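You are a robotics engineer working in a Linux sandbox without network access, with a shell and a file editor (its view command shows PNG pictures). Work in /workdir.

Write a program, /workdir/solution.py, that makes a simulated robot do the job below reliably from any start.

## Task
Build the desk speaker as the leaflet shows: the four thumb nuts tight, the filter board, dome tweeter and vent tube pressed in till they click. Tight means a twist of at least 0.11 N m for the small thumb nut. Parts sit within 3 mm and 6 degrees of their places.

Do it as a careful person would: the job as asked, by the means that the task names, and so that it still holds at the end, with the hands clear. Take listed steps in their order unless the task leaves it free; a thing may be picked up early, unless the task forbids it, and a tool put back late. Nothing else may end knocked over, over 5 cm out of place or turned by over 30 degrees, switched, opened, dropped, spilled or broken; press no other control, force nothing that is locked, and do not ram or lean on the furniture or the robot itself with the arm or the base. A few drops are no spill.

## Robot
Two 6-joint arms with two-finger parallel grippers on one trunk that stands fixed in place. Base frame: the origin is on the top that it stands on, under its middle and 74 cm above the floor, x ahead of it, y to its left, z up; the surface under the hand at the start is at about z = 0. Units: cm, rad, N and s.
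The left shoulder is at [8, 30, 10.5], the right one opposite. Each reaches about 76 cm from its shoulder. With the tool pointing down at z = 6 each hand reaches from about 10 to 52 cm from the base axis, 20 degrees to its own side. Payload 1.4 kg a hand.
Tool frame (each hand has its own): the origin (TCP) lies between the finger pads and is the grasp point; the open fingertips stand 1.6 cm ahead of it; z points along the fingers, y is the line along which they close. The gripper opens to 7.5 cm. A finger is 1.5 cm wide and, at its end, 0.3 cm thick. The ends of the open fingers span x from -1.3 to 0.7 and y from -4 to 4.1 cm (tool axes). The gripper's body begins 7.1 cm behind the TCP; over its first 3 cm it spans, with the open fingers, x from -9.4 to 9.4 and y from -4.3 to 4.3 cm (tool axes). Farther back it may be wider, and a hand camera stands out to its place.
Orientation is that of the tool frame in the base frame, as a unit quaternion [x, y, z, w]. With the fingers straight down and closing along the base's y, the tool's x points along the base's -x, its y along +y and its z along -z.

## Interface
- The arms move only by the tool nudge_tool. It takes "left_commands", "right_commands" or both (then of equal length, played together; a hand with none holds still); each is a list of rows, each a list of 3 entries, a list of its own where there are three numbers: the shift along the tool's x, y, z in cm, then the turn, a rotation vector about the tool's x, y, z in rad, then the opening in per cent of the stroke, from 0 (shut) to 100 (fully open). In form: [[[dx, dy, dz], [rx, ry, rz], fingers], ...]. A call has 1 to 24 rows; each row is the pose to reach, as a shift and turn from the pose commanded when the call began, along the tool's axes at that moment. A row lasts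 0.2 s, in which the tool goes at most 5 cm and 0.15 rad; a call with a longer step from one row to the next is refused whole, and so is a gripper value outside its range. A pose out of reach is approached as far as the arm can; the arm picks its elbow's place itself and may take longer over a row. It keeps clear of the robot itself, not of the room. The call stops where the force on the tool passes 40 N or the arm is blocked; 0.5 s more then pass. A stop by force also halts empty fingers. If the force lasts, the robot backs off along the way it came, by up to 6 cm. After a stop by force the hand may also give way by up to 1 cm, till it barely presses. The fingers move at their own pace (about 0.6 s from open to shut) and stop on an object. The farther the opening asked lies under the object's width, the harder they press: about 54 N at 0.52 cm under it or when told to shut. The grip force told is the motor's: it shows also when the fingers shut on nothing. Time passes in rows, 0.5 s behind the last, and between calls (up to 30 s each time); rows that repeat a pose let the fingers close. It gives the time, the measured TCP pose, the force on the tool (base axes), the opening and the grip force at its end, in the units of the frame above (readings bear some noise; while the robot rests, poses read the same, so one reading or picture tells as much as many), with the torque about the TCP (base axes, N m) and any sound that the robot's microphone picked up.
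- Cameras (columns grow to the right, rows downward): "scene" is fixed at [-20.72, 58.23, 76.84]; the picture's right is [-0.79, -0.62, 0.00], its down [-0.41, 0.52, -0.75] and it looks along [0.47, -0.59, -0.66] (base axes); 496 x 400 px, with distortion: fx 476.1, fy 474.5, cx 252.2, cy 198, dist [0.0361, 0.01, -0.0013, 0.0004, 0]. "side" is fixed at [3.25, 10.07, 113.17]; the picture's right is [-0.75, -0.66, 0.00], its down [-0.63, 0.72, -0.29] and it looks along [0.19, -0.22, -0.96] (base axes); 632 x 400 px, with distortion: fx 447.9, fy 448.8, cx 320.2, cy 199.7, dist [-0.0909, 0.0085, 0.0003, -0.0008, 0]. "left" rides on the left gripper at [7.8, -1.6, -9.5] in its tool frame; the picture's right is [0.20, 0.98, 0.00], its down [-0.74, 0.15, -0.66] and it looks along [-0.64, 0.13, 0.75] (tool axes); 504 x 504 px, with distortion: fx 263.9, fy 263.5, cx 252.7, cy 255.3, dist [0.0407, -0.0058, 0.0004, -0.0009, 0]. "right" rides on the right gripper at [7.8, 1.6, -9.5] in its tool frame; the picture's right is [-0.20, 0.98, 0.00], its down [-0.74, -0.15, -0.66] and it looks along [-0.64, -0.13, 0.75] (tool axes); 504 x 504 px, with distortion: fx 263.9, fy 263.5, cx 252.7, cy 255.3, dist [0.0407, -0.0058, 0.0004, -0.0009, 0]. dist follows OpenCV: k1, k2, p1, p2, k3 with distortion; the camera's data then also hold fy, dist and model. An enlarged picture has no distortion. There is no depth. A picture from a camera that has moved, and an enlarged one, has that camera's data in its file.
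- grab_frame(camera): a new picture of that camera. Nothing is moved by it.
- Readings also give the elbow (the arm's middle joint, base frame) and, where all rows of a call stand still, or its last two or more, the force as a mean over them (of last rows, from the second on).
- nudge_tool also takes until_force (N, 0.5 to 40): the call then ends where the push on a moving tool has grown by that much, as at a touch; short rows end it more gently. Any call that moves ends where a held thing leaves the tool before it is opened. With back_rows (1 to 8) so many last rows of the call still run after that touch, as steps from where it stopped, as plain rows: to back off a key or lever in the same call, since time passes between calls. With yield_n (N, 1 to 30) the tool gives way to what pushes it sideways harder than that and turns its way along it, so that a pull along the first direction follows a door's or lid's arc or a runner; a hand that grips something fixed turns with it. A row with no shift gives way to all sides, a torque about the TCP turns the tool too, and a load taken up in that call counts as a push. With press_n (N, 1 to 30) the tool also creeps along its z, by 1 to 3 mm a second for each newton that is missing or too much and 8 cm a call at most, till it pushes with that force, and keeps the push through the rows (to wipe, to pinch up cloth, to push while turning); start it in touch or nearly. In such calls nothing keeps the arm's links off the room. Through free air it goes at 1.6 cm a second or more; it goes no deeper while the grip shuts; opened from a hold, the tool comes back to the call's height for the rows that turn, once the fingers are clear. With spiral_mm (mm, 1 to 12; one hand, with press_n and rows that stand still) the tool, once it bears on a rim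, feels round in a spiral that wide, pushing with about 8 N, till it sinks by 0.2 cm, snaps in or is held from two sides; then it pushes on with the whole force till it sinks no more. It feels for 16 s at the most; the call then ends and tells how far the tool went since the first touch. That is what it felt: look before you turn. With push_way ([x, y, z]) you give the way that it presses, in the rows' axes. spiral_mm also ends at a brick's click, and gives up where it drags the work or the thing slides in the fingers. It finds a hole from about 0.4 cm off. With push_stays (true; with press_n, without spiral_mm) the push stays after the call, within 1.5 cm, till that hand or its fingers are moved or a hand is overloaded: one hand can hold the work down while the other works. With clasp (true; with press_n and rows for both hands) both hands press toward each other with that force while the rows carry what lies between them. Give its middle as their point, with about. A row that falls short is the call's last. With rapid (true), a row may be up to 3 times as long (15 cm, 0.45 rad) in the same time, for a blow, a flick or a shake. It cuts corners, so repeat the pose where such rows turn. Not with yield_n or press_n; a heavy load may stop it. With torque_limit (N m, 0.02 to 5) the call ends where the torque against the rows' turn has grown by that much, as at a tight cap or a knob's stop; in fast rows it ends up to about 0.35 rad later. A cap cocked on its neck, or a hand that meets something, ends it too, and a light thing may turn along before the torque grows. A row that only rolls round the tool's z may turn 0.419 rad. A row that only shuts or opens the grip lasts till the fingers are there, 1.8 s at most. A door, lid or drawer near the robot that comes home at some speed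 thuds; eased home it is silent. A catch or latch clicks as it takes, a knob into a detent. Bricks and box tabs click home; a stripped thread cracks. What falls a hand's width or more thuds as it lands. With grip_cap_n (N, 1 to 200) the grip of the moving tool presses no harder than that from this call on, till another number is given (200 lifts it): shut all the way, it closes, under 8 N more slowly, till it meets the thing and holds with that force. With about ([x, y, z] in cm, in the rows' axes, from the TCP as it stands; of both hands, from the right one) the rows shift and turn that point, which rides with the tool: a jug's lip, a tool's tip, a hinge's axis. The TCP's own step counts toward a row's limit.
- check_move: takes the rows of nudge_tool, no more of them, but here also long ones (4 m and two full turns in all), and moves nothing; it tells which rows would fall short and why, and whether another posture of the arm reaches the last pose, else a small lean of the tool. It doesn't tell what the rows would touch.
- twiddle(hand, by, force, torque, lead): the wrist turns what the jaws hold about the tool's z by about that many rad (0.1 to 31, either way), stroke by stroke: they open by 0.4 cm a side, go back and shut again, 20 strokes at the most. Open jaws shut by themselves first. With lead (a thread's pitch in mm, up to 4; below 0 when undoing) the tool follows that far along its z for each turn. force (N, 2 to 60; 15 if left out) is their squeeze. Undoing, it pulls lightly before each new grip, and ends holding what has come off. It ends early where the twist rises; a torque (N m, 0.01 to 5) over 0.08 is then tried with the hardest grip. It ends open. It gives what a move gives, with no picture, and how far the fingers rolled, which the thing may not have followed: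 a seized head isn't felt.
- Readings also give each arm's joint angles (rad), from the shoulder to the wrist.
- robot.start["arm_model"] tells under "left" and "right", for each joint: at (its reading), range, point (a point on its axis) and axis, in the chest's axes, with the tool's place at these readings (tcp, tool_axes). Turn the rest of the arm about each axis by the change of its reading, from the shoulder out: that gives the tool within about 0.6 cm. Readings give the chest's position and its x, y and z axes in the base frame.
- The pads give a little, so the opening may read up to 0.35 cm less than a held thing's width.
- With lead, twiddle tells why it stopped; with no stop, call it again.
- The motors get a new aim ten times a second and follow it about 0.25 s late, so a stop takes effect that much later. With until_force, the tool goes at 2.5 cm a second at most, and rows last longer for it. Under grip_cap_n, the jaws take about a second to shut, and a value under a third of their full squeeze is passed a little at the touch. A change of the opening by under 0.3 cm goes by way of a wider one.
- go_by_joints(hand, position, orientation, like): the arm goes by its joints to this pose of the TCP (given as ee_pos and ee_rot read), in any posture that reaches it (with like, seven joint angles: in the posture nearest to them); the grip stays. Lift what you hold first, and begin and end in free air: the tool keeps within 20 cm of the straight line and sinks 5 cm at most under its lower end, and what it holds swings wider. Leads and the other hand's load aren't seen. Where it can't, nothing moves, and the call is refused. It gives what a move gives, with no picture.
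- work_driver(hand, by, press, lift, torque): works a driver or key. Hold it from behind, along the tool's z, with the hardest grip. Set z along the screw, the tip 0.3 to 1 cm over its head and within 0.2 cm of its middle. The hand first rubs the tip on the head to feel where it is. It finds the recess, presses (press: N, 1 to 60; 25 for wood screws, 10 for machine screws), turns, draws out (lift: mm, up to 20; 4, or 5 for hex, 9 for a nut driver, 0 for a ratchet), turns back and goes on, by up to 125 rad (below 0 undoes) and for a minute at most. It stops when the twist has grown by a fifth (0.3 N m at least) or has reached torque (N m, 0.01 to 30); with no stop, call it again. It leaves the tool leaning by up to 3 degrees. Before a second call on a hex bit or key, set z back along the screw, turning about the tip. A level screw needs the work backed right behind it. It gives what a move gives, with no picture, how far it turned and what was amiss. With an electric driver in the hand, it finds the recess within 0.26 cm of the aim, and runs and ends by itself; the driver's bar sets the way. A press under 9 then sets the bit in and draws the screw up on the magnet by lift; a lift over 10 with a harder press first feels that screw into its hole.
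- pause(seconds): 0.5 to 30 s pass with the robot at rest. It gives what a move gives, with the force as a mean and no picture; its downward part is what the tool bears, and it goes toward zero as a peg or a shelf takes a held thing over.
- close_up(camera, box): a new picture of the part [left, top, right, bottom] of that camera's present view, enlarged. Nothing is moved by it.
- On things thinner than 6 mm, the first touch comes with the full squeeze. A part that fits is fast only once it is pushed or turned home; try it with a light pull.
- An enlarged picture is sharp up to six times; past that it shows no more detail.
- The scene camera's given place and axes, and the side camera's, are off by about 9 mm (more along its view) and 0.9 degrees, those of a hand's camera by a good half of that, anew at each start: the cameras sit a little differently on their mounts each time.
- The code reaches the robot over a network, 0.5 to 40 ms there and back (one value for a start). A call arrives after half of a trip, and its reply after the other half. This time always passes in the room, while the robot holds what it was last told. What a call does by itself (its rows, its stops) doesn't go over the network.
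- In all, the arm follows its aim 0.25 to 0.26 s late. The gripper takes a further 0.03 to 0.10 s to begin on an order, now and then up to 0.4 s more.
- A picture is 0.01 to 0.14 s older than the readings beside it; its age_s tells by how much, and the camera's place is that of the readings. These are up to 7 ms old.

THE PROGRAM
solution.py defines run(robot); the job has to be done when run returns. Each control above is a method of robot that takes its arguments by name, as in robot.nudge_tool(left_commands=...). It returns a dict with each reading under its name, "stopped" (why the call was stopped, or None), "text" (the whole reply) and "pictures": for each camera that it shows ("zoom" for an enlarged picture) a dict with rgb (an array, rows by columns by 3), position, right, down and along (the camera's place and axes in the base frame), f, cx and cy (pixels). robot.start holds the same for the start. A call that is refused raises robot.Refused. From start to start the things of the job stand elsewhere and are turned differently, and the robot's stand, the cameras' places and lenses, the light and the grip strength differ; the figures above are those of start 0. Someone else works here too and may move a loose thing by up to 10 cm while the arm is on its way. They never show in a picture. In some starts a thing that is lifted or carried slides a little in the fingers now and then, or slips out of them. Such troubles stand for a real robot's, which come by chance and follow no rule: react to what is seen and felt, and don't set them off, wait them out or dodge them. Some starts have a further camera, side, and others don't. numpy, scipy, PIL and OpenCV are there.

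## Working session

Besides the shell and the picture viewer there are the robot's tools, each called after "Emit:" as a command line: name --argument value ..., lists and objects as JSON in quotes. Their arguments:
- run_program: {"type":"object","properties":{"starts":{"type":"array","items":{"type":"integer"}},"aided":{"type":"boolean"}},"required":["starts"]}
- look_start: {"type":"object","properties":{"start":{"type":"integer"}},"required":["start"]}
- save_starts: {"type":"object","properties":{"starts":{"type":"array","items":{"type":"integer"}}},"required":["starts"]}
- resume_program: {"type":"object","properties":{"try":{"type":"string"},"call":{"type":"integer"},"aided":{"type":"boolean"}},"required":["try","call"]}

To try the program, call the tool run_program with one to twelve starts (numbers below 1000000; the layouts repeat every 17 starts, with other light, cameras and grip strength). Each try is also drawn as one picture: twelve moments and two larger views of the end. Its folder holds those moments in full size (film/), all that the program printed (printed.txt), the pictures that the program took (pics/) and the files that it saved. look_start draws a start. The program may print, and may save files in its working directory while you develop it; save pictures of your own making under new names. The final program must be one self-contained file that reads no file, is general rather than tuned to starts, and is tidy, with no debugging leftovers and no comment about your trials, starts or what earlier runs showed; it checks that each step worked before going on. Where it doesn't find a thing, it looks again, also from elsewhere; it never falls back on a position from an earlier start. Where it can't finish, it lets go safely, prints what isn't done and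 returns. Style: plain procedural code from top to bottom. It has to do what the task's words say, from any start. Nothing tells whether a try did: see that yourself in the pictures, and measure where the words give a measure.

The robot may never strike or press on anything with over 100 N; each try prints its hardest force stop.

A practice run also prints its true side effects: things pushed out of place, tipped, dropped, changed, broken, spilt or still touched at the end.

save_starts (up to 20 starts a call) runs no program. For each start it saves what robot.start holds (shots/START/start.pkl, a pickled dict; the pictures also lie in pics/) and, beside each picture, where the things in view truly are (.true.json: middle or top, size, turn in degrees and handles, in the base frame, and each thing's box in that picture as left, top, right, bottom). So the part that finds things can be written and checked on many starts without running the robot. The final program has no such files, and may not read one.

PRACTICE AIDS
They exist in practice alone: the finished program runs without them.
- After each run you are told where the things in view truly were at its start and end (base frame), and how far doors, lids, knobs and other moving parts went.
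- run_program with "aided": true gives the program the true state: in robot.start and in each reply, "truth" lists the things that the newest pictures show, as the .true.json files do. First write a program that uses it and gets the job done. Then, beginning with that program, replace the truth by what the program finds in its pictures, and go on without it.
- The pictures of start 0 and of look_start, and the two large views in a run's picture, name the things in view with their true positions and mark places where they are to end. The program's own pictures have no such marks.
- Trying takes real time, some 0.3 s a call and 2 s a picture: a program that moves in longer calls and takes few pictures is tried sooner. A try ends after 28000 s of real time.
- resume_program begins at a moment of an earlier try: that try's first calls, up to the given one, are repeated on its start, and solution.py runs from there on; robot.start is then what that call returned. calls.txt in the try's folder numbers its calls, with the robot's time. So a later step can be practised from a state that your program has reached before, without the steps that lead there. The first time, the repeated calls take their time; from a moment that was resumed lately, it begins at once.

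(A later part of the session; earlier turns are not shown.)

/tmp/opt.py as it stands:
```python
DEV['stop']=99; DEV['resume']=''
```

```bash
cd /workdir; cat src/6move.py src/7survey.py
```

```text
# ---------------------------------------------------------------- moving without hitting anything

STROKE = 7.5
SHAKE = np.array([0.014, 0.02, -0.018, 0.018, 0.014, 0.014])
# How far the tool sweeps, in cm, for one rad of each joint.
SWEEP = np.array([45, 45, 35, 22, 18, 12])
# Lift of the forearm and fold of the arm, in rad, that a path may take to get over things.
DETOURS = [(0, 0), (0.1, 0.06), (0.2, 0.12), (0.1, 0.3), (0.35, 0.2), (0.25, 0.45), (0.55, 0.35), (0.4, 0.7), (0.75, 0.6)]


def call(name, **arguments):
    reply = getattr(W["robot"], name)(**arguments)
    if "left_ee_pos" in reply:
        read_arms(reply)
    W["clicks"] += any(line.startswith("heard") and "snap" in line for line in reply["text"].split("\n"))
    note_call(name, arguments, reply)  #DEV
    return reply


def hand_points(hand, gap):
    """Points on the fingers, the gripper's body and its camera, each with the room that it needs."""
    points, sections = [], np.array(FINGER)
    for z in (1.6, 1.1, 0.5, -0.2, -0.9, -1.8, -2.8, -3.9, -5.1, -6.6):
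        back, inner, outer = (np.interp(-z, -sections[:, 0], column) for column in sections.T[1:])
        points += [(x, k * (gap / 2 + y), z, 0.17 - 0.06 * z) for x in np.linspace(0.68, back, 2 + int(0.7 - back))
                   for y in (inner, outer) for k in SIDES]
    points += [(x, y, z, 0.8) for x in np.linspace(-9.4, 5, 8) for y in (-4.2, -1.4, 1.4, 4.2) for z in (-7.1, -12) if x < 0 or abs(y) < 2 or z < -8]
    housing = apply(camera_mount(hand), [(x, y, z) for x in (-2.2, 0, 2.2) for y in (-2.2, 0, 2.2) for z in (0, -2.5)])
    return np.vstack([points, np.c_[housing, np.full(len(housing), 0.8)]])


def edge_points(body, T, room):
    """Points along the edges of a body, thinned out, each with the room that it needs."""
    a, b = body["points"][body["ends"][:, 0]], body["points"][body["ends"][:, 1]]
    points = np.vstack([a + (b - a) * share for share in np.linspace(0, 1, 16)])
    points = points[np.unique(np.round(points / min(1.5, body["radius"] / 3)), axis=0, return_index=True)[1]]
    return np.c_[apply(T, points), np.full(len(points), room)]


def arm_points(frames):
    """Balls along the upper arm, the forearm and the wrist."""
    balls = [(2, (0, 0, 15)), (3, (0, 0, 0)), (3, (4, 0, 6)), (3, (14, 0, 6)), (4, (0, 0, 0)), (5, (0, 0, 0)), (6, (0, 0, -4))]
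    return np.array([(*apply(frames[k], point), 5.0) for k, point in balls])


def obstacles(hand, skip=None, arms=True):
    """What a hand has to keep clear of; without arms, the other arm is taken to be out of the way."""
    other = HANDS[hand == "left"]
    bodies = W["fixtures"] + limbs(hand)[:1] + (limbs(other) + [(W[other]["shape"], where(W[other]))] if arms else limbs(other)[:1])
    return bodies + [(thing["shape"], where(thing)) for thing in known() if thing is not skip and thing is not W[hand]["load"]]


def on_grid(field, points):
    cell = np.clip(np.round(points[:, :2] - CELLS[0, :2]).astype(int), 0, (len(GRID_X) - 1, len(GRID_Y) - 1))
    return field.reshape(len(GRID_X), -1)[cell[:, 0], cell[:, 1]]


def distances(points, bodies, limit=7.0):
    """From each point to the nearest body or tall obstacle."""
    nearest = np.minimum(limit, np.maximum(on_grid(W["to tall"], points), points[:, 2] - on_grid(W["tall"], points)))
    for body, T in bodies:
        local = (points[:, :3] - T[:3, 3]) @ T[:3, :3]
        near = np.nonzero(np.linalg.norm(local - body["middle"], axis=1) < body["radius"] + limit)[0]
        if len(near):
            d = local[near].astype(np.float32) @ body["planes"][:, :3].T + np.where(body["lids"], -1e3, body["planes"][:, 3])
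            d = np.maximum.reduceat(d, body["starts"], axis=1)
            for h in np.nonzero(body["hole"])[0]:
                d[:, :h] = np.maximum(d[:, :h], -d[:, h:h + 1])
            nearest[near] = np.minimum(nearest[near], d[:, ~body["hole"]].min(1))
    return nearest


def clearance(hand, qs, points, bodies, tools=None, floors=0.0):
    """For each posture, how much more room than it needs the arm has; points ride with the tool."""
    chains = [true_chain(hand, q)[0] for q in qs]
    tools = [frames[-1] for frames in chains] if tools is None else tools
    riding = np.vstack([np.c_[apply(T, points[:, :3]), points[:, 3]] for T in tools])
    balls = np.vstack([arm_points(frames) for frames in chains])
    rooms = [(distances(p, bodies, limit) - p[:, 3]).reshape(len(qs), -1).min(1) for p, limit in ((riding, 3.0), (balls, 7.0))]
    return np.min(rooms + [(p[:, 2] - p[:, 3]).reshape(len(qs), -1).min(1) - floors for p in (riding, balls)], 0)


def riding_points(hand):
    arm = W[hand]
    points = hand_points(hand, max(arm["gap"], arm["opening"]))
    return np.vstack([points, edge_points(arm["load"]["shape"], relative(arm, arm["load"])[0], 0.2)]) if arm["load"] else points


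def filled(corners):
    """Joint readings, close together, along straight legs from corner to corner."""
    return np.vstack([np.linspace(a, b, 2 + int(np.abs(b - a) @ SWEEP / 2.5)) for a, b in zip(corners, corners[1:])])


def is_free(trip, *corners):
    """Whether a path keeps its distance from everything; less is asked near the trip's ends."""
    path = filled(corners)
    apart = np.abs(path[:, None] - trip["ends"]) @ SWEEP
    needed, floors = np.minimum(1.0, (trip["rooms"] + 0.12 * apart).min(1)), np.minimum(4.0, (trip["lows"] + 0.15 * apart).min(1))
    return all(np.all(clearance(trip["hand"], path[k::4], trip["points"], trip["bodies"], None, floors[k::4]) >= needed[k::4])
               for k in (2, 0, 1, 3) if k < len(path))


def explore(trip):
    """Grows trees of free legs from both ends of a trip until they meet. Returns the corners, or None."""
    trees, rng = [[[q]] for q in trip["ends"]], W["rng"]
    for n in range(900):
        own, other = trees[n % 2], trees[1 - n % 2]
        target = posture(trip["hand"], *rng.uniform((-2.2, 16, 8, -0.2, -1.9), (2.2, 44, 34, 0.9, 1.9)))
        if n % 3:
            target = own[rng.integers(len(own))][-1] + rng.normal(0, 5 / SWEEP)
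        near = min(own, key=lambda way: np.abs(way[-1] - target) @ SWEEP)
        q = np.clip(near[-1] + (target - near[-1]) * min(1, 30 / (np.abs(target - near[-1]) @ SWEEP)), *trip["limits"])
        if (chain(trip["hand"], q)[-1, 2, 2] < -0.2 or n % 3) and is_free(trip, near[-1], q):
            own.append(near + [q])
            across = min(other, key=lambda way: np.abs(way[-1] - q) @ SWEEP)
            if is_free(trip, q, across[-1]):
                return (own[-1] + across[::-1])[::1 - 2 * (n % 2)]
    return None


def route(hand, goal):
    """A clear path of joint readings from where the arm is to a goal, or None."""
    ends, points, bodies = np.array([W[hand]["q"], goal]), riding_points(hand), obstacles(hand)
    trip = dict(hand=hand, ends=ends, points=points, bodies=bodies, rooms=np.minimum(1.0, clearance(hand, ends, points, bodies)) - 0.15,
                lows=[max(0, apply(where(dict(hand=hand, q=q)), points[:, :3])[:, 2].min() - 2.5) for q in ends], limits=(LOW + 0.07, HIGH - 0.07))
    detours = [np.array([0, -fold, fold - lift, lift * 0.8, 0, 0]) for lift, fold in DETOURS]
    for pair in [(d, d) for d in detours] + [pair for d in detours[2:] for pair in ((d, detours[0]), (detours[0], d))]:
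        corners = [ends[0], *np.clip(ends + pair, *trip["limits"]), goal]
        if is_free(trip, *corners):
            return filled(corners)
    corners = explore(trip)
    note("explore", corners and len(corners))  #DEV
    if corners is None:
        return None
    kept = [0]
    while kept[-1] < len(corners) - 1:
        kept.append(next(k for k in range(len(corners) - 1, kept[-1], -1) if k == kept[-1] + 1 or is_free(trip, corners[kept[-1]], corners[k])))
    return filled([corners[k] for k in kept])


def between(A, B, count):
    way = untwist(inv(A) @ B)
    return [A @ twist(way * (k + 1) / count) for k in range(count)]


def nudge(hand, poses, openings=None, **options):
    """Commands the tool, as the arm reads it, through these poses, and keeps track of where the command has got to."""
    arm, steps, fingers, scale = W[hand], [], [], 3 if "rapid" in options else 1
    for before, T, opening in zip([arm["aimed"]] + poses, poses, openings or [arm["opening"]] * len(poses)):
        way = untwist(inv(before) @ T) / scale
        steps += between(before, T, 1 + int(max(np.linalg.norm(way[:3]) / 4.8, np.linalg.norm(way[3:]) / 0.145)))
        fingers += [min(100.0, 100 * opening / STROKE)] * (len(steps) - len(fingers))
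        arm["opening"] = opening
    for first in range(0, len(steps), 24):
        start, part = arm["aimed"], steps[first:first + 24]
        rows = [[row[:3].tolist(), row[3:].tolist(), f] for row, f in zip((untwist(inv(start) @ T) for T in part), fingers[first:])]
        reply = call("nudge_tool", **{hand + "_commands": rows}, **options)
        here, arm["aimed"] = chain(hand, arm["q"])[-1], part[-1]
        reply["whole"] = not reply["stopped"] and "out of reach" not in reply["text"]
        if "row's line" in reply["text"]:
            passed = [start] + [T for a, b in zip([start] + part, part) for T in between(a, b, 12)]
            arm["aimed"] = min(passed, key=lambda T: np.linalg.norm(T[:3, 3] - here[:3, 3]))
        elif not reply["whole"]:
            arm["aimed"] = here
        if not reply["whole"]:
            break
    return reply


def follow(hand, path):
    """Runs along a path, easing in and out. False if the arm was stopped."""
    tools = [chain(hand, q)[-1] for q in path]
    pace = (3.4, 0.11) if W[hand]["load"] else (4.2, 0.125)
    steps = [untwist(inv(a) @ b) for a, b in zip(tools, tools[1:])]
    marks = np.r_[0, np.cumsum([max(np.linalg.norm(s[:3]) / pace[0], np.linalg.norm(s[3:]) / pace[1], 1e-6) for s in steps])]
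    for part in np.array_split(np.linspace(0, marks[-1], 601), 1 + int(marks[-1] / 21.5)):
        count = 3 + int(part[-1] - part[0])
        speed = np.minimum(1, np.minimum(np.arange(count) + 1, count - np.arange(count)) / 2)
        along = part[0] + (part[-1] - part[0]) * np.cumsum(speed) / speed.sum()
        qs = np.array([np.interp(along, marks, column) for column in path.T]).T
        if not nudge(hand, [chain(hand, q)[-1] for q in qs])["whole"]:
            return False
    return True


def travel(hand, goal):
    """Takes the arm through free air to these joint readings."""
    if joint_room(goal) < 0:
        return False
    for _ in range(2):
        path = route(hand, goal)
        note("travel", hand, goal, "no route" if path is None else len(path))  #DEV
        if path is None:
            return False
        if follow(hand, path):
            return True
    return False


def as_read(hand, T):
    return chain(hand, readings_for(hand, T))[-1]


def line(hand, T, step, most=24):
    """Poses on the straight way to where the tool really is at T, so many cm apart."""
    start, end = W[hand]["aimed"], as_read(hand, T)
    way = untwist(inv(start) @ end)
    return between(start, end, min(most, 1 + int(max(np.linalg.norm(way[:3]) / step, np.linalg.norm(way[3:]) / 0.06))))


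def shift(hand, T, step=1.2, **options):
    return nudge(hand, line(hand, T, step), **options)


def land(hand, T, step=1.2):
    """Goes to a pose in free air and shakes off the joints' friction there; what is left over is the arm's sag."""
    q = readings_for(hand, T)
    nudge(hand, line(hand, T, step, 14) + [chain(hand, q + SHAKE * share)[-1] for share in (1, -0.9, 0.75, -0.6, 0.45, -0.3, 0.15, 0)])
    W[hand]["aimed"] = chain(hand, W[hand]["q"])[-1]


def rise(hand, height, step=1.2):
    """Lifts the tool straight up, as far as the arm's reach allows."""
    T = where(W[hand])
    while height > 0.3 and joint_room(readings_for(hand, at(0, 0, height) @ T)) < 0:
        height -= 0.3
    return shift(hand, at(0, 0, height) @ T, step)


def set_fingers(hand, opening, **options):
    W[hand]["opening"] = min(opening, STROKE)
    return nudge(hand, [W[hand]["aimed"]] * 2, **options)


def posture(hand, turn, reach, height, tilt, roll=0.0):
    """Joint readings for the tool at a turn about the shoulder, a reach from it and a height, tilted outward."""
    T = at(*BASE[hand][:2], 0, turn) @ pose(ry(-tilt) @ rz(roll) @ DOWN, (reach, 0, height))
    return joint_angles(hand, T) - W["x"][W[hand]["states"][OFFSET]]


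def park(hand):
    """Lifts an arm out of the other's way."""
    outward = 1 if hand == "left" else -1
    for turn, reach in ((0.7, 30), (0.35, 30), (0, 30), (0, 36), (-0.2, 36), (-0.5, 36)):
        q = posture(hand, outward * turn, reach, 26, 0.6)
        if clearance(hand, [q], riding_points(hand), obstacles(hand))[0] > 1.5 and travel(hand, q):
            return


def use(hand):
    """Clears the way for a hand."""
    if W["working"] not in (None, hand):
        park(W["working"])
    W["working"] = hand
# ---------------------------------------------------------------- getting to know the arms and the bench

# Reach, height, tilt and roll of the tool when its camera scans the bench.
LOOKOUTS = [(30, 22, 0.4, 0), (24, 15, 0.05, 0), (36, 24, 0.5, 0), (46, 21, 0.55, 0), (17, 14, 0, 0)]
LOOKOUTS += [(reach, height, tilt, k * roll) for reach, height, tilt, roll in ((30, 15, 0.08, 1.9), (40, 18, 0.25, 1.3), (32, 20, 0.3, 0.9)) for k in SIDES]


def lookouts(hand, worth, points, done):
    """Clear postures for looking, best first by the worth of the points that come into view."""
    lens, found = dict(focal=264.0, centre=252.0), []
    for turn in np.arange(-1.8, 1.81, 0.3):
        for lookout in LOOKOUTS:
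            q = posture(hand, turn, *lookout)
            if joint_room(q) > 0.03 and all(np.abs(q - other).max() > 0.5 for other in done):
                seen = apply(inv(where(dict(W["cameras"][hand], on=dict(hand=hand, q=q)))), points)
                u, v = project(lens, seen).T
                shown = (seen[:, 2] > 5) & (u > 20) & (u < 484) & (v > 20) & (v < np.interp(np.abs(u - 270), (60, 110, 190), (330, 250, 310)))
                gain = worth[shown] @ np.interp(264 / np.linalg.norm(seen[shown], axis=1), (2.5, 6), (0, 1))
                found.append((gain / (1 + 0.08 * np.abs(q - W[hand]["q"]).sum()), q))
    body, bodies = riding_points(hand), obstacles(hand, arms=False)
    for gain, q in sorted(found, key=lambda entry: -entry[0]):
        under = apply(chain(hand, q)[-1], body[:, :3])
        if on_grid(W["sighted"] | (np.abs(CELLS[:, 1]) < 36) & (CELLS[:, 0] < 45), under).mean() > 0.6 and clearance(hand, [q], body, bodies)[0] > 1.8:
            yield gain, q


def scan(hand, worth, points, done):
    """Goes to the best lookout that can be reached and takes in what is seen from there."""
    use(hand)
    for gain, q in islice(lookouts(hand, worth, points, done), 12):
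        if gain > 0.5 and travel(hand, q):
            note("scan", hand, gain)  #DEV
            done.append(q)
            observe(snap(hand))
            return True
    return False


def find_fingers(hand):
    """Learns how the camera sits on its mount from the fingers in its picture."""
    for opening in (7.4, 2.5):
        set_fingers(hand, opening)
        tips = [(x, y * (opening / 2 + 1.5), z) for x, z in ((0.7, 3), (0.7, -4), (-4, -3)) for y in SIDES]
        sight(snap(hand, apply(where(W[hand]), tips)), W[hand], 0.3)


def overlook():
    """Checks the big things with the fixed cameras."""
    for name in W["cameras"]:
        if name not in HANDS:
            observe(snap(name), LANDMARKS)


def calibrate():
    """Finds the big things, and learns each arm's faults by looking at them from several postures."""
    overlook()
    for hand in HANDS:
        view = snap(hand)
        note_bench(view, unexplained(view))
    for hand in HANDS:
        travel(hand, posture(hand, 0, 28, 14, 0.05))
        land(hand, where(W[hand]))
        find_fingers(hand)
        park(hand)
    for hand in HANDS:
        done = []
        for _ in range(3):
            marks = [thing for thing in known("loose") if thing["kind"] in LANDMARKS]
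            points = np.vstack([around(thing, 0) for thing in marks] or [CELLS[::50]])
            scan(hand, np.ones(len(points)), points, done)
    use(None)
    overlook()


def survey(wanted, scans=16):
    """Scans the bench where it has been seen least, until wanted() holds."""
    apart = np.array([np.linalg.norm(CELLS - BASE[hand], axis=1) for hand in HANDS])
    done = {hand: [] for hand in HANDS}
    for _ in range(scans):
        if wanted():
            break
        near_mat = cv2.dilate(W["bare"].reshape(len(GRID_X), -1).astype(np.uint8), np.ones((7, 7))).ravel() > 0
        worth = W["unseen"] * (apart.min(0) < 80) * (apart.min(0) > 14) * np.where(near_mat, 1, 0.25 * ~W["sighted"]) * (W["to tall"].ravel() > 0)
        offers = [(gain * (1.3 if hand == W["working"] else 1), hand) for hand in HANDS
                  for gain, _ in islice(lookouts(hand, 5 * worth[::5], CELLS[::5], done[hand]), 1)]
        if not offers or not scan(max(offers)[1], 5 * worth[::5], CELLS[::5], done[max(offers)[1]]):
            break
    return wanted()
```

```bash
cd /workdir; cat src/8plan.py src/9hold.py
```

```text
# ---------------------------------------------------------------- choosing a hand and a grip

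# Grips on an upright part: x, y and height of the fingertips, turn of the closing line from the part's y, width, opening.
GRIPS = {
    "board": [(0, 0.105, 1.2, 0, 4.79, 6.0), (0, 1.1, 1.2, np.pi / 2, 2.8, 3.9), (0, -1.6, 1.2, np.pi / 2, 2.78, 3.9)],
    "ring": [(0, 0, 0.7, 0, 5.4, 6.6)],
    "brace": [(0, 0, 4.0, np.pi / 2, 0.9, 2.4)],
    "dowel": [(0, 0, 2.0, 0, 0.78, 2.4)],
    "baffle": [(1.93, 1.63, 0.1, 1.816, 5.75, 6.9), (2.0, -2.08, 0.1, 1.266, 6.15, 7.3), (6.2, -0.45, 0.1, 0, 3.3, 4.4),
               (-4.6, 5.52, 0.1, 0, 3.06, 4.4), (-4.6, -5.52, 0.1, 0, 3.06, 4.4)],
    "driver": [(0, 0, 3.9, 0, 2.24, 3.4)],
    "nut": [(0, 0, 0.45, 0, 1.77, 3.0)],
    "tube": [(0, 0, 3.85, 0, 4.0, 5.2)],
    "tweeter": [(0, 0, 2.05, 0, 5.2, 6.4)],
}
TILTS = np.radians([0, 8, 16, 24, 32, 40, 48, 56, 64, -8, -16, -24, -32])
TURNS = 24


def grip_pose(grip, tilt, turn):
    """The tool's pose in the part's frame; it is tilted about its closing line, the camera's side down."""
    x, y, z, yaw = grip[:4]
    edge = np.clip(0.75 * tilt, -0.3, 0.55)
    z += max((0.68 - edge) * np.sin(tilt), (-0.4 - edge) * np.sin(tilt))
    return at(x, y, z, yaw + turn * 2 * np.pi / TURNS) @ pose(ry(-tilt) @ DOWN) @ at(-edge, 0, -1.6)


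def grips_of(kind):
    """All ways to hold a part, as (grip, tilt, turn)."""
    turns = range(TURNS) if kind == "driver" or not SYMMETRY[kind] else (0, TURNS // 2)
    return [(grip, tilt, turn) for grip in GRIPS[kind] for tilt in TILTS for turn in turns]


def rough_readings(hand, T):
    return joint_angles(hand, T) - W["x"][W[hand]["states"][OFFSET]]


def strain(hand, tools):
    """How awkward it is for an arm to take these poses; None where it can't."""
    total = 0
    for T in tools:
        q = rough_readings(hand, T)
        if joint_room(q) < 0.035:
            return None
        rooms = np.minimum(q - LOW, HIGH - q)
        total += np.sum(0.03 / rooms) + 0.15 * abs(q[5]) + 0.3 * abs(q[4] - np.pi / 2)
    return total / len(tools)


def backed(thing, T):
    """The tool drawn back from a grip until the fingertips are well above the thing."""
    rise = apply(where(thing), thing["shape"]["points"])[:, 2].max() + 1.5 - apply(T, (0, 0, 1.6))[2]
    return at(0, 0, 0.5 * rise) @ T @ at(0, 0, 0.5 * rise / T[2, 2])


def is_clear(hand, tools, opening, bodies):
    return clearance(hand, [rough_readings(hand, T) for T in tools], hand_points(hand, opening), bodies, tools).min() > 0


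def hidden(hand, tool, body, T, bodies):
    """The share of a body that a hand's camera can't see from a pose of the tool."""
    back = inv(tool @ camera_mount(hand))
    points = apply(back, edge_points(body, T, 0)[:, :3])
    return np.mean(cast([(other, back @ B) for other, B in bodies], points / points[:, 2:])[0] < points[:, 2] - 0.5)


def distaste(thing, hand, grip, turn):
    """What speaks against a grip from the ones that have failed on this thing."""
    return sum(0.4 + (way[0] == grip) * max(0, np.cos((way[2] - turn) * 2 * np.pi / TURNS)) ** 4 for who, way in thing["failed"] if who == hand)


def choose(thing, start, goal, height):
    """The easiest way for one hand to take a thing from a pose and lower it from a height to a goal, or None."""
    kind, offers, checked, best = thing["kind"], [], {}, None
    there = dict(thing, on=None, T=start @ inv(twist(W["x"][thing["slot"]])))
    step = TURNS // SYMMETRY[kind] if SYMMETRY[kind] else 1
    for hand in HANDS:
        ends = {}
        for way in grips_of(kind):
            G = grip_pose(*way)
            if (start @ G)[2, 2] < -0.3:
                ends[way, 0] = [start @ G, backed(there, start @ G)]
            if (goal @ G)[2, 2] < -0.3:
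                ends[way, 1] = [goal @ G, at(0, 0, height) @ goal @ G]
        costs = {key: strain(hand, tools) for key, tools in ends.items()}
        for ((grip, tilt, turn), end), cost in costs.items():
            for other in range(turn % step, TURNS, step) if end == 0 and cost is not None else ():
                keys = ((grip, tilt, turn), 0), ((grip, tilt, other), 1)
                if costs.get(keys[1]) is not None:
                    total = cost + costs[keys[1]] + 1.5 * abs(tilt) + 0.4 * GRIPS[kind].index(grip) + 0.2 * (hand != W["working"])
                    offers.append((total + distaste(thing, hand, grip, turn), hand, [(key, ends[key]) for key in keys]))
    around_it = {hand: obstacles(hand, thing, arms=False) for hand in HANDS}
    for total, hand, legs in sorted(offers, key=lambda offer: offer[0]):
        if best and total >= best["cost"]:
            break
        for key, (low, high) in legs:
            (grip, _, _), end = key
            if (hand, key) not in checked:
                tools = [low @ twist(untwist(inv(low) @ high) * share) for share in (0, 0.25, 0.6, 1)]
                clear = is_clear(hand, tools, grip[5] - 0.4 * end, around_it[hand] + [(thing["shape"], start)] * (1 - end))
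                checked[hand, key] = np.inf if not clear else 0 if end else 3 * hidden(hand, high, thing["shape"], start, around_it[hand])
            total += checked[hand, key]
            if total == np.inf:
                break
        if total < (best["cost"] if best else np.inf):
            G = grip_pose(*legs[0][0][0])
            best = dict(hand=hand, grip=G, width=grip[4], opening=grip[5], goal=legs[1][1][0] @ inv(G), cost=total, way=legs[0][0][0])
    return best


def free_spots(thing):
    """Bare places on the mat with room for a thing, the handiest first."""
    radius = np.linalg.norm(thing["shape"]["points"][:, :2], axis=1).max()
    radius = 7.5 if thing["kind"] == "baffle" else radius
    bare = cv2.morphologyEx(W["bare"].reshape(len(GRID_X), -1).astype(np.uint8), cv2.MORPH_CLOSE, np.ones((9, 9)))
    cells = CELLS[(cv2.distanceTransform(bare, cv2.DIST_L2, 5).ravel() > radius + 1) & np.all(CELLS[:, :2] % 3 == 0, 1)]
    room = distances(cells + (0, 0, 0.5), obstacles("left", thing, arms=False), radius + 5) - radius
    reach = np.array([np.linalg.norm(cells[:, :2] - BASE[hand][:2], axis=1) for hand in HANDS])
    own, far = (np.argmin([np.linalg.norm(where(t)[:3, 3] - BASE[hand]) for hand in HANDS]) for t in (thing, one("cabinet")))
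    cost = np.maximum(np.abs(reach[own] - 32), 6) + np.maximum(np.abs(reach[far] - 32), 6) - 2 * room + 2 * np.maximum(18 - cells[:, 0], 0)
    return cells[room > 2][np.argsort(cost[room > 2])]


def has_room(thing, T, bodies):
    return distances(edge_points(thing["shape"], T, 0), bodies).min() > 1.2


def plan(thing, goal, height):
    """The next move toward a goal: straight there, or to a free spot from which the goal can be reached."""
    start = where(thing)
    way = choose(thing, start, goal, height)
    if way:
        return dict(way, final=True)
    yaws = np.arange(0, 2 * np.pi, np.pi / 6) if thing["kind"] in ("baffle", "board", "brace") else [0]
    bodies = obstacles("left", thing, arms=False)
    stops = (at(x, y, 0, yaw) for x, y, _ in free_spots(thing)[:40] for yaw in yaws)
    for stop in islice((T for T in stops if has_room(thing, T, bodies)), 60):
        way = choose(thing, start, stop, 3)
        if way and choose(thing, stop, goal, height):
            return dict(way, final=False)
    return None
# ---------------------------------------------------------------- taking, carrying and putting down

def look(hand, thing, margin=1.0, shifts=(0,)):
    return sight(snap(hand, around(thing, margin)), thing, 0.4, shifts)


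def find_again(hand, thing):
    """Looks round for a thing that isn't where it was: first from here, then from elsewhere."""
    if thing["state"] != "missing":
        lose(thing)
    observe(snap(hand))
    return survey(lambda: thing["state"] != "missing")


def settle(hand, T, point, near, tries=3):
    """Lands the tool at a pose, and again while a point that rides with it is farther off than that."""
    for _ in range(tries):
        land(hand, T)
        error = apply(T, point) - apply(where(W[hand]), point)
        note("settle", error, np.degrees(untwist(inv(where(W[hand])) @ T)[3:]))  #DEV
        if np.linalg.norm(error * (1, 1, 0.7)) < near:
            break


def take(thing, way):
    """Picks a thing up in the planned way. False if it has moved or the grip failed."""
    hand, arm = way["hand"], W[way["hand"]]
    use(hand)
    arm["opening"], expected = way["opening"], where(thing)
    if not travel(hand, readings_for(hand, backed(thing, where(thing) @ way["grip"]))):
        thing["failed"].append((hand, way["way"]))
        return False
    seen = look(hand, thing, 2.0, (0.15, 0.8))
    if not seen:
        thing["failed"].append((hand, way["way"]))
        if seen is False or len(thing["failed"]) % 2 == 0:
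            find_again(hand, thing)
        return False
    change = untwist(inv(expected) @ where(thing))
    if np.linalg.norm(change[:3]) > 2 or np.linalg.norm(change[3:]) > 0.15:
        return False
    if np.linalg.norm(change[:3]) > 0.5:
        shift(hand, backed(thing, where(thing) @ way["grip"]))
    land(hand, at(0, 0, 0.4) @ where(thing) @ way["grip"])
    if way["width"] < 2 or thing["kind"] == "baffle":
        look(hand, thing, margin=0.5)
    settle(hand, where(thing) @ way["grip"], (0, 0, 1.2), 0.1)
    gap = set_fingers(hand, 0)[hand + "_finger_gap"]
    if not -0.45 < gap - way["width"] < 0.2:
        set_fingers(hand, way["opening"])
        shift(hand, backed(thing, where(thing) @ way["grip"]))
        loosen(thing, resting(where(thing), 0.5, 0.1, 0.1, 0.01))
        thing["failed"].append((hand, way["way"]))
        return False
    hold(hand, thing, way)
    rise(hand, 4, 1.0)
    return check_load(hand)


def hold(hand, thing, way):
    """Notes that the fingers have closed on a thing, which centres it between them and squares it to them."""
    arm = W[hand]
    off = untwist(relative(arm, thing)[0] @ way["grip"]) * (1, 0, 1, 0, 1, 0)
    A = adjoint(way["grip"])
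    put(thing, arm, twist(off) @ inv(way["grip"]), A @ np.diag(np.square([0.08, 0.03, 0.08, 0.015, 0.03, 0.02])) @ A.T + 1e-6 * np.eye(6))
    thing.update(state="held", way=way)
    thing.pop("share", None)
    arm["load"] = thing


def check_load(hand, view=None):
    """Sees how the load sits in the fingers, where it may have slid. False if it is gone."""
    arm, thing = W[hand], W[hand]["load"]
    if arm["gap"] < thing["way"]["width"] - 0.55:
        note("dropped", thing["kind"])  #DEV
        arm["load"] = None
        put(thing, None, where(thing), [1] * 6)
        lose(thing)
        return False
    view, A = view or snap(hand, around(thing, 0.8)), adjoint(inv(relative(arm, thing)[0]) @ at(0, 0, 1.2))
    creep, slide = (A @ np.diag(np.square([x, 0.01, x, 0.004, turn, 0.004])) @ A.T for x, turn in ((0.025, 0.008), (0.3, 0.12)))
    loosen(thing, creep)
    others, (T, _, cov) = scene_of(view, thing), relative(view["camera"], thing)
    fit = best_fit(view, thing, others, T, cov, 0.4, 30)
    if fit[0] < 0.85 * thing.get("share", 1):
        other = best_fit(view, thing, others, T, cov + slide, 0.5, 16)
        if other[0] > max(0.38, fit[0] + 0.12):
            note("SLID", thing["kind"], untwist(inv(T) @ other[1]))  #DEV
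            loosen(thing, slide)
            fit = other
    if fit[0] > 0.27:
        accept(view, thing, fit, others)
    thing.setdefault("share", max(0.5, fit[0]))
    return True


def tool_for(hand, T):
    """The tool's pose that brings its load to a pose."""
    return T @ inv(relative(W[hand], W[hand]["load"])[0])


def let_go(hand, on, T, spread, state, height):
    """Opens the fingers, notes where the load now is and lifts the hand off it."""
    thing = W[hand]["load"]
    set_fingers(hand, thing["way"]["opening"] - 0.4)
    put(thing, on, T, spread)
    thing["state"], W[hand]["load"] = state, None
    rise(hand, height)


def set_down(hand, goal):
    """Stands the load on the mat."""
    thing = W[hand]["load"]
    if not travel(hand, readings_for(hand, tool_for(hand, at(0, 0, 3) @ goal))) or not check_load(hand):
        return False
    land(hand, tool_for(hand, at(0, 0, 0.6) @ goal))
    shift(hand, tool_for(hand, at(0, 0, -0.4) @ goal), 0.25)
    shift(hand, where(W[hand]))
    T = upright(where(thing), 0)
    let_go(hand, None, T, resting(T, 0.25, 0.05), "loose", 4)
    return True


def put_away(hand):
    """Stands a load that couldn't be fitted on a free spot, so that it can be taken another way."""
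    thing, bodies = W[hand]["load"], obstacles(hand)
    thing["failed"].append((hand, thing["way"]["way"]))
    stops = (at(x, y, 0, yaw) for x, y, _ in free_spots(thing)[:150] for yaw in np.arange(0, 2 * np.pi, np.pi / 4))
    for stop in stops:
        tools = [tool_for(hand, at(0, 0, z) @ stop) for z in (0, 3)]
        if strain(hand, tools) and is_clear(hand, tools, thing["way"]["opening"], bodies) and has_room(thing, stop, bodies):
            return set_down(hand, stop) or not W[hand]["load"]
    return False
```

```bash
cd /workdir; cat src/9job.py; cat dev/devlib.py; cat dev/go.sh dev/sum.sh
```

```text
# ---------------------------------------------------------------- the job

# The leaflet's steps: the part, what it goes on, its place there, the heights above that place from which it is
# lowered and at which the fit begins, and the force that seats it.
STEPS = [("board", "cabinet", (6.2, 0, 1.2), 7.0, 0.38, 14), ("ring", "cabinet", (-4.6, 0, 1.2), 7.0, 2.0, 8),
         ("brace", "cabinet", (1.8, 0, 1.2), 7.0, 6.0, 8),
         *[("dowel", "cabinet", (10.3 * a, 5.8 * b, 5.4), 3.0, 1.8, 6) for a, b in CORNERS],
         ("baffle", "cabinet", (0, 0, 7.2), 2.5, 1.2, 10), ("driver", "baffle", (-4.6, 0, -2.42), 5.5, 1.4, 8),
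         *[("nut", "baffle", (-4.6 + 3.32 * a, 3.32 * b, 2.1), 1.9, 0.5, 3) for a, b in CORNERS],
         ("tube", "baffle", (6.2, -3.4, -2.4), 4.6, 3.6, 14), ("tweeter", "baffle", (6.2, 2.7, -0.6), 2.8, 1.8, 14)]
CLICKING = ("board", "tube", "tweeter")
# For the nuts: the fingers' opening between strokes, the turn in rad down to the seat, and the twist in N m that has to be felt.
NUT_OPENING, THREAD, TIGHT = 3.8, 38.5, 0.2
# Parts without a chamfer can be tipped in, a corner first: that corner, the lean toward it and how far it starts inside.
TIPPING = {"board": ((2, 2.8), (0.07, 0.05), 0.3), "brace": ((0.45, 5.75), (0.17, 0.035), 0.3),
           "tube": ((1.06, 1.06), (0.1, 0.1), 0.22), "tweeter": ((1.2, 1.2), (0.1, 0.1), 0.22)}


def look_at_work(view, shifts=(0,)):
    """Fits the speaker in a picture, if need be where it has been moved to. Tells whether it was seen."""
    seen = sight(view, work(), 0.4, shifts)
    for thing in known("fitted") + [one("cabinet")]:
        if thing is not work() and thing["kind"] in LANDMARKS:
            sight(view, thing)
    return seen


def find_work(hand):
    """Makes sure of where the speaker stands."""
    return any(look_at_work(snap(name), (0.1, 1, 5)) for name in [hand] + [name for name in W["cameras"] if name not in HANDS])


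def misfit(job):
    """Shift and turn of the part from its place."""
    return untwist(inv(job["place"]) @ relative(job["host"], job["thing"])[0])


def aim(job, height, sideways=(0, 0), turn=(0, 0, 0), pivot=(0, 0)):
    """The tool's pose with the part turned about a point of its foot, and that point so high over its place."""
    mouth = where(job["host"]) @ job["place"] @ at(*np.add(pivot, sideways), height)
    return tool_for(job["hand"], mouth @ twist((0, 0, 0, *turn)) @ inv(at(*pivot, 0)))


def inspect(job):
    """Looks at the part in the fingers and at where it is to go. False if the part is gone."""
    view = snap(job["hand"], around(job["thing"], 1.5))
    look_at_work(view)
    return check_load(job["hand"], view)


def drop_in(job, off):
    """Lowers the part straight onto its hole."""
    hand, entry = job["hand"], job["entry"]
    settle(hand, aim(job, entry + 0.3, off), relative(W[hand], job["thing"])[0][:3, 3], 0.07)
    shift(hand, aim(job, entry - 0.8, off), 0.25)


def tip_in(job):
    """Dips a corner of the part into its hole, slides it against the far side and rights the part there."""
    hand, entry, (corner, lean, inset) = job["hand"], job["entry"], TIPPING[job["thing"]["kind"]]
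    points, bodies, ways = hand_points(hand, W[hand]["gap"]), obstacles(hand), []
    for side in np.array(CORNERS):
        turn, pivot = np.array([-side[1] * lean[1], side[0] * lean[0], 0]), side * corner
        script = [(0.4, -inset, 1), (-0.8, -inset, 1), (-0.8, 0.7, 1), (-0.95, 0.5, -0.1), (-1.1, 0, 0)]
        tools = [aim(job, entry + height, side * push, turn * share, pivot) for height, push, share in script]
        qs = [readings_for(hand, T) for T in tools]
        room = min(10 * min(joint_room(q) for q in qs), clearance(hand, qs[:1], points, bodies, tools[:1])[0], 0.5)
        ways.append((room + W["rng"].uniform(0, 0.15), tools))
    tools = max(ways, key=lambda way: way[0])[1]
    land(hand, tools[0])
    poses = [as_read(hand, T) for T in tools]
    nudge(hand, [T for a, b, count in zip(poses, poses[1:], (5, 7, 9, 3)) for T in between(a, b, count)])


def enter(job, attempt):
    """Starts the part in its hole. False if it stays on the rim or is gone."""
    hand, entry = job["hand"], job["entry"]
    land(hand, aim(job, entry + 0.6))
    if not inspect(job):
        return False
    if job["thing"]["kind"] in TIPPING and attempt % 3:
        tip_in(job)
    else:
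        drop_in(job, W["rng"].normal(0, 0.025 * min(attempt, 5), 2))
    off = misfit(job)
    note("ENTER", job["thing"]["kind"], attempt, off[:3] - (0, 0, entry), np.degrees(off[3:]))  #DEV
    depth = 0.5 if job["thing"]["kind"] == "brace" else min(0.3, 0.55 * entry)
    return off[2] < entry - depth and np.linalg.norm(off[:2]) < 0.3


def push(job, force):
    """Pushes the part down until it bears with that force, and eases off."""
    hand = job["hand"]
    if not shift(hand, aim(job, -0.3 - force / 7), 0.5, until_force=force)["stopped"]:
        shift(hand, aim(job, misfit(job)[2]))
    note("PUSH", job["thing"]["kind"], force, misfit(job)[:3], np.degrees(misfit(job)[3:]))  #DEV


def is_home(job):
    if job["thing"]["kind"] in CLICKING:
        return W["clicks"] > job["clicks"]
    return misfit(job)[2] < 0.3


def push_home(job):
    """Pushes the part until it is seated; where the fingertips may be in the way, it takes a higher grip."""
    hand, thing = job["hand"], job["thing"]
    for share in (1, 1.6, 2.1):
        if share > 2 and misfit(job)[2] < 0.6:
            before = relative(job["host"], thing)[0]
            set_fingers(hand, thing["way"]["width"] + 0.5)
            shift(hand, at(0, 0, 0.3) @ where(W[hand]), 0.2)
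            set_fingers(hand, 0)
            put(thing, W[hand], inv(where(W[hand])) @ where(job["host"]) @ before, [0.05, 0.05, 0.1, 0.01, 0.01, 0.01])
        push(job, share * job["force"])
        if is_home(job):
            return True
        if not inspect(job):
            return False
        if is_home(job):
            return True
    return False


def insert(hand, step, place):
    """Brings the load over its place and seats it. False if it isn't there in the end."""
    kind, host, _, high, entry, force = step
    job = dict(hand=hand, thing=W[hand]["load"], host=one(host), place=place, entry=entry, force=force, clicks=W["clicks"])
    for _ in range(3):
        above = aim(job, high)
        if not travel(hand, readings_for(hand, above)) or not find_work(hand) or not check_load(hand):
            return False
        if np.linalg.norm(aim(job, high)[:3, 3] - above[:3, 3]) < 1:
            break
    if high - entry > 2:
        land(hand, aim(job, high))
    for attempt in range(7):
        if enter(job, attempt) and push_home(job):
            let_go(hand, job["host"], place, [0.03, 0.03, 0.2, 0.005, 0.005, 0.01], "fitted", high)
            seen = look(hand, job["thing"])
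            note("PLACED", kind, seen, misfit(job)[:3], truth_place(job["thing"]))  #DEV
            if seen is False and kind not in CLICKING:
                lose(job["thing"])
            return job["thing"]["state"] == "fitted"
        if not W[hand]["load"]:
            return False
        shift(hand, aim(job, entry + 0.6, misfit(job)[:2]), 0.6)
    shift(hand, aim(job, high))
    return False


def nut_tool(turning, angle, height=0.0):
    """The tool's pose with its fingertips round a nut, just over the driver's rim, turned clockwise by an angle."""
    return where(one("baffle")) @ turning["seat"] @ at(0, 0, height, -angle) @ grip_pose((0, 0, 0.6, 0), turning["tilt"], 0)


def widest_swing(nut, seat):
    """The hand and tilt that can turn a nut farthest in one stroke, with the angles at which that begins and ends."""
    angles, offers = np.arange(96) * np.pi / 24, []
    for hand in HANDS:
        points, bodies = hand_points(hand, NUT_OPENING), obstacles(hand, nut, arms=False)
        for tilt in TILTS[np.abs(TILTS) < 0.6]:
            turning = dict(hand=hand, tilt=tilt, seat=seat, nut=nut)
            tools = np.array([nut_tool(turning, angle) for angle in angles[:48]])
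            qs = np.array([rough_readings(hand, T) for T in tools])
            good = np.array([joint_room(q) > 0.06 for q in qs])
            if good.any():
                good[good] = clearance(hand, qs[good], points, bodies, tools[good]) > 0
            for arc in np.split(angles, np.nonzero(~np.tile(good, 2))[0]):
                arc = arc[1:]
                entries = [a for a in arc if joint_room(rough_readings(hand, nut_tool(turning, a, 2.4))) > 0.04]
                if len(arc) > 4 and entries:
                    merit = len(arc) - 12 * abs(tilt) + (hand == W["working"]) - 8 * nut["failed"].count((hand, (None, tilt, 0)))
                    offers.append((merit, dict(turning, first=arc[0], last=arc[-1], angle=entries[len(entries) // 2])))
    return max(offers, key=lambda offer: offer[0])[1] if offers else None


def stroke(turning, first, last, grip):
    """Goes back with open fingers, grips the nut and turns it, pressing lightly. Returns the twist then felt, or None."""
    hand = turning["hand"]
    back, forth = (np.linspace(a, b, 2 + int(abs(b - a) / 0.42)) for a, b in ((turning["angle"], first), (first, last)))
    poses = [as_read(hand, nut_tool(turning, a)) for a in [*back, first]] + [as_read(hand, nut_tool(turning, a, -0.15)) for a in forth[1:]]
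    reply = nudge(hand, [W[hand]["aimed"]] + poses[1:], [NUT_OPENING] * len(back) + [0] * len(forth), rapid=True, grip_cap_n=grip)
    turning["angle"] = last
    note("STROKE", f"{last - first:.2f}", grip, reply[hand + "_moment"], apply(inv(nut_tool(turning, last)) @ where(W[hand]), (0, 0, 1.6)))  #DEV
    return reply[hand + "_moment"][2] if reply["whole"] and W[hand]["gap"] > 1.4 else None


def run_down(turning):
    """Spins a nut down with a light grip, then tightens it with a firm one; the fingers slip before the thread is harmed."""
    nut, first, last, firm = turning["nut"], turning["first"], turning["last"], 0
    for _ in range(90):
        if nut["to go"] > 0:
            felt = stroke(turning, first, min(last, first + nut["to go"] + 0.5), 22)
            nut["to go"] -= last - first
        else:
            felt = stroke(turning, (first + last) / 2 - 0.3, (first + last) / 2 + 0.3, 42)
            firm += 1
            nut["tight"] = nut["tight"] + 1 if felt and felt > TIGHT else nut["tight"]
            nut["to go"] = 4 if firm % 3 == 0 and not nut["tight"] else 0
        if felt is None or nut["tight"] >= 2 or firm > 13:
            break


def tighten(nut, seat):
    """Screws down a nut that rests on its stud. True when it lies on the driver's rim and has been felt to be tight."""
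    nut.update({"to go": THREAD, "tight": 0, "failed": []})
    for _ in range(4):
        turning = widest_swing(nut, seat)
        if turning is None:
            return False
        hand = turning["hand"]
        note("SWING", hand, turning["tilt"], turning["last"] - turning["first"])  #DEV
        nut["failed"].append((hand, (None, turning["tilt"], 0)))
        use(hand)
        W[hand]["opening"] = NUT_OPENING
        if not travel(hand, readings_for(hand, nut_tool(turning, turning["angle"], 2.4))) or not find_work(hand):
            continue
        if look(hand, nut, 1.5) is False:
            lose(nut)
            return False
        for height in (1.6, 0.1):
            land(hand, nut_tool(turning, turning["angle"], height))
            view = snap(hand, around(nut, 1.5))
            look_at_work(view)
            sight(view, nut)
        run_down(turning)
        set_fingers(hand, NUT_OPENING, grip_cap_n=200)
        rise(hand, 2.4)
        put(nut, one("baffle"), seat, [0.03, 0.03, 0.3, 0.005, 0.005, 0.01])
        view = snap(hand, around(nut, 2.0))
        look_at_work(view)
        sight(view, nut)
        raised = (inv(seat) @ relative(one("baffle"), nut)[0])[2, 3]
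        note("TIGHTENED", nut["tight"], raised, truth_place(nut))  #DEV
        if nut["tight"] >= 2 and raised < 0.3:
            return True
        nut.update({"to go": max(nut["to go"], THREAD * raised / 0.5), "tight": 0})
    return False


def do_step(step):
    """Fetches a part and fits it, beginning anew where that fails."""
    kind, host = step[0], one(step[1])
    overlook()
    for _ in range(12):
        if not survey(lambda: host["state"] != "missing" and any(thing["kind"] == kind for thing in known("loose"))):
            return False
        goal = where(host) @ at(*step[2])
        for thing in sorted((thing for thing in known("loose") if thing["kind"] == kind),
                            key=lambda thing: np.linalg.norm(where(thing)[:3, 3] - goal[:3, 3]) + 15 * len(thing["failed"])):
            way = plan(thing, goal, step[3])
            note("PLAN", kind, way and (way["hand"], GRIPS[kind].index(way["way"][0]), round(np.degrees(way["way"][1])), way["way"][2], way["final"], round(float(way["cost"]), 2)))  #DEV
            if way:
                break
        else:
            return False
        hand, place = way["hand"], inv(where(host)) @ way["goal"]
        if take(thing, way) and (insert(hand, step, place) if way["final"] else set_down(hand, way["goal"])):
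            if way["final"] and (kind != "nut" or tighten(thing, at(*step[2]) @ at(0, 0, -0.5))):
                return True
            if thing["state"] == "fitted":
                return False
        elif W[hand]["load"] and not put_away(hand):
            return False
    return False


def get_ready(robot):
    """Calibrates and finds the parts. A thing moved meanwhile would pass for a fault of the arms, so then it starts over."""
    for _ in range(3):
        begin(robot)
        calibrate()
        if not W["disturbed"]:
            break
    survey(lambda: not known("missing"), 8)


def clear_hands():
    """Puts down whatever is still held and lifts the hands away."""
    for hand in HANDS:
        if W[hand]["load"] and not put_away(hand):
            print("The", W[hand]["load"]["kind"], "is still in the", hand, "hand: there is no safe place for it within reach.")
    use(None)


def run(robot):
    done = 0
    try:
        if resumed(robot): done = W["step"]  #DEV
        if not DEV["resume"]: get_ready(robot)  #DEV
        get_ready(robot)  #FINAL
        while done < len(STEPS) and do_step(STEPS[done]):  #FINAL
        while done < min(len(STEPS), DEV["stop"]) and (done in DEV["skip"].get(START, ()) or checkpoint(done) or do_step(STEPS[done]) or go_on(done)):  #DEV
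            done += 1
        clear_hands()
    except (robot.Refused, np.linalg.LinAlgError) as error:
        print("Stopped:", error)
        note("FAILED", "exception", __import__("traceback").format_exc())  #DEV
        clear_hands()
    finally:  #DEV
        note_end()  #DEV
    print("The speaker is built." if done == len(STEPS) else "Not done: " + ", ".join(step[0] for step in STEPS[done:]) + ".")
import builtins, time, pickle, os, gzip
np.set_printoptions(precision=2, suppress=True, linewidth=200)
DEV = dict(file=None, calls=[], n=0, pics=0, truth={}, save=True, t0=time.time(), cpu0=time.process_time(), max_calls=1300, max_pics=420, max_cpu=700, max_wall=2700)
class Budget(BaseException): pass
SHORT={'desk speaker cabinet':'cabinet','damping ring':'ring','window brace':'brace','walnut dowel':'dowel','front baffle':'baffle','bass driver':'driver','filter board':'board','small thumb nut':'nut','dome tweeter':'tweeter','bass vent tube':'tube'}
def note(*a):
    if DEV['file'] is None: DEV['file'] = open('log.txt', 'w')
    builtins.print(f"[{DEV['n']}]", *a, file=DEV['file'], flush=True)
def truth_error(thing):
    L = [t for t in DEV['truth'] or [] if SHORT.get(t['name']) == thing['kind'] and 'centre' in t]
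    if not L: return ''
    T = where(thing); c = apply(T, thing['shape']['middle'])
    t = min(L, key=lambda t: np.linalg.norm(c - t['centre']))
    return f"err {c - t['centre']} tilt {t['tilt']}"
def note_found(thing):
    T = where(thing); note('FOUND', thing['kind'], T[:3, 3], f"yaw {np.degrees(np.arctan2(T[1,0],T[0,0])):.0f}", truth_error(thing))
START = int(os.getcwd().split('start')[-1]) if 'start' in os.getcwd() else -1
DEV['skip'] = {}; DEV['fits'] = []
def note_fit(view, thing, T, best, blur, cov, others):
    keep_fit(dict(n=DEV['n'], pic=view['pic'], camera=view['camera']['name'], balance=view['balance'], kind=thing['kind'], state=thing.get('state'), body=thing['shape'], T=T, cov=cov, others=others, fitted=best[1], share=best[0]))
    d = untwist(inv(T) @ best[1])
    note('fit', view['camera']['name'], f"pic{view.get('pic')}", thing['kind'], thing.get('state', ''), f"share {best[0]:.2f} col {best[3]:.2f} blur {blur:.1f} d", d[:3], np.degrees(d[3:]).round(1))
    view.setdefault('fits', []).append((thing['shape'], best[1], scene_of(view, thing), best[0]))
    if DEV['save'] and view['focal'][0] > 280 and view['camera']['name'] in HANDS: cv2.imwrite(f"f{view['pic']:03d}.jpg", overlay(view))
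def overlay(view):
    img = np.clip(view['smooth'][:, :, ::-1], 0, 255).astype(np.uint8).copy()
    for body, T, others, s in view.get('fits', []):
        for u in outline(view, body, T, others, 900)[1]: cv2.circle(img, tuple(np.round(u * 16).astype(int).tolist()), 9, (255, 0, 255) if s > .4 else (0, 0, 255), -1, cv2.LINE_AA, 4)
    return img
def note_call(name, arguments, reply):
    DEV['n'] += 1
    if DEV['n'] > DEV['max_calls'] or DEV['pics'] > DEV['max_pics'] or time.process_time() - DEV['cpu0'] > DEV['max_cpu'] or time.time() - DEV['t0'] > DEV['max_wall']: raise Budget()
    if reply.get('truth'): DEV['truth'] = reply['truth'] if isinstance(reply['truth'], list) else reply['truth']['things']
    DEV['all'].update({t['name']: t for t in DEV['truth'] or []})
    DEV['pics'] += len(reply.get('pictures') or {})
    keep = {k: v for k, v in reply.items() if k != 'pictures'}
    keep['pictures'] = {c: {a: b for a, b in p.items() if a != 'rgb'} for c, p in (reply.get('pictures') or {}).items()}
    DEV['calls'].append((name, arguments, keep))
    if 'time' in reply:
        h = arguments.get('hand') or ('left' if 'left_commands' in arguments else 'right')
        extra = {k: v for k, v in arguments.items() if not k.endswith('commands') and k != 'hand'}
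        odd = [l for l in reply['text'].split('\n') if not l.startswith(('time', 'left', 'right', 'chest', 'stopped')) or 'reach' in l]
        note(name, h, f"t={reply['time']:.1f} rows {len(arguments.get(h + '_commands', []))}", extra or '', 'at', where(W[h])[:3, 3], 'lag', (W[h]['aimed'] @ twist(np.r_[tuple(arguments[h + '_commands'][-1][:2])]))[:3, 3] - reply[h + '_ee_pos'] if name == 'nudge_tool' else '', 'F', reply[h + '_ft_force'], 'gap', reply[h + '_finger_gap'], reply[h + '_grasp_force'], (reply['stopped'] or '')[:62], *odd)
def note_end():
    pickle.dump(DEV['calls'], open('calls.pkl', 'wb')); pickle.dump(DEV['fits'], open('fits.pkl', 'wb'))
    for t in known(): note('end', t['kind'], t['state'], where(t)[:3, 3], truth_error(t))
    note('rss', __import__('resource').getrusage(0).ru_maxrss // 1024, 'cpu', time.process_time(), 'pics', DEV['pics'], 'wall', time.time() - DEV['t0'])
DEV['stop'] = 99; DEV['resume'] = None
def checkpoint(k):
    W['step'] = k; note('CHECKPOINT step', k, 'call', DEV['n'], f"cpu {time.process_time() - DEV['cpu0']:.0f} wall {time.time() - DEV['t0']:.0f}")
    pickle.dump(({a: b for a, b in W.items() if a != 'robot'}, DEV['n'], DEV['pics'], DEV['all']), gzip.open(f'ck{k}.pkl', 'wb', 1))
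def resumed(robot):
    if not DEV['resume']: return False
    w, DEV['n'], DEV['pics'], DEV['all'] = pickle.load(gzip.open(DEV['resume'], 'rb')); W.clear(); W.update(w, robot=robot)
    W.setdefault('clicks', 0)
    for t in W['things']: t.setdefault('failed', [])
    for t in W['things']: t['shape'] = SHAPES['empty holder' if t['kind'] == 'holder' and t['state'] != 'missing' else t['kind']]
    return True
def truth_place(thing):
    """true place of the thing in the true cabinet's frame"""
    L = [t for t in DEV['truth'] or [] if SHORT.get(t['name']) == thing['kind'] and 'centre' in t]; c = DEV['all'].get('desk speaker cabinet')
    if not L or not c: return ''
    C = at(*c['centre'][:2], 0, np.radians(c['yaw'])); m = apply(inv(where(one('cabinet'))) @ where(thing), thing['shape']['middle'])
    t = min(L, key=lambda t: np.linalg.norm(apply(inv(C), t['centre']) - m))
    return f"TRUE in cabinet {apply(inv(C), t['centre'])} foot {t['foot_top_z']} yaw {t['yaw'] - c['yaw']:.0f} tilt {t['tilt']} cabinet {c['centre']} {c['yaw']}"
DEV['all'] = {}

def keep_fit(f):
    names = {id(b): k for k, b in SHAPES.items()}; names.update({id(b): k for k, b in enumerate(LIMBS)}); names[id(MAST)] = 'MAST'
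    for h in HANDS: names[id(W[h]['shape'])] = (h, W[h]['drawn'])
    f['body'] = names.get(id(f['body']), f['kind']); f['others'] = [(names.get(id(b)), T) for b, T in f['others']]; DEV['fits'].append(f)
def body_of(k): return gripper_shape(*k) if isinstance(k, tuple) else MAST if k == 'MAST' else LIMBS[k] if isinstance(k, int) else SHAPES[k]
def go_on(k):
    note('FAILED', k, STEPS[k][0]); return STEPS[k][0] not in ('baffle', 'driver') and not W['left']['load'] and not W['right']['load']
#!/bin/bash
# go.sh [stop] [resume pickle]  -> dev build
echo "DEV['stop']=${1:-99}; DEV['resume']='$2'" > /tmp/opt.py
cd /workdir && python3 dev/build.py dev /tmp/opt.py ${@:3}
#!/bin/bash
# sum.sh NNN : one line per start
for d in $(ls -d /workdir/runs/$1_start* | sort -V); do python3 - $d <<'P'
import sys,re
L=open(sys.argv[1]+'/log.txt').read().split('\n'); out=[]; t=0
for l in L:
    w=l.split()
    if len(w)<2: continue
    m=re.search(r' t=([\d.]+)',l); t=m.group(1) if m else t
    k=w[1]
    if k=='CHECKPOINT': out.append('|'+w[3]+':')
    elif k=='PLAN': out.append('NOPLAN' if w[3]=='None' else w[3][2]+w[5].strip(',')+('>' if 'False' in l else ''))
    elif k=='ENTER': out.append('e')
    elif k=='PUSH': out.append('p')
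    elif k=='SWING': out.append(f'[{w[2][0]}{float(w[3])*57.3:.0f} {float(w[4]):.1f}]')
    elif k=='STROKE' and w[3]=='42': out.append('t')
    elif k=='TIGHTENED': out.append('T' if int(w[2])>=2 and float(w[3])<.3 else '(loose)')
    elif k=='explore': out.append('*')
    elif k=='pause': out.append('BEGIN ')
    elif k=='PLACED': out.append({'True':'+','None':'?','False':'X'}[w[3]])
    elif k in('lost','dropped','SLID','FAILED','MOVED','WRONG','PUTAWAY'): out.append(f' {k}({w[2]}) ')
    elif 'no route' in l and out[-1:]!=['~']: out.append('~')
    elif k=='rss': out.append(f' || t={t} calls {w[0]} rss {w[2]} cpu {float(w[4]):.0f} wall {float(w[8]):.0f}')
    if 'thud' in l: out.append(' THUD ')
    if 'crack' in l: out.append(' CRACK ')
print(sys.argv[1].split('start')[-1],''.join(out))
P
done
```

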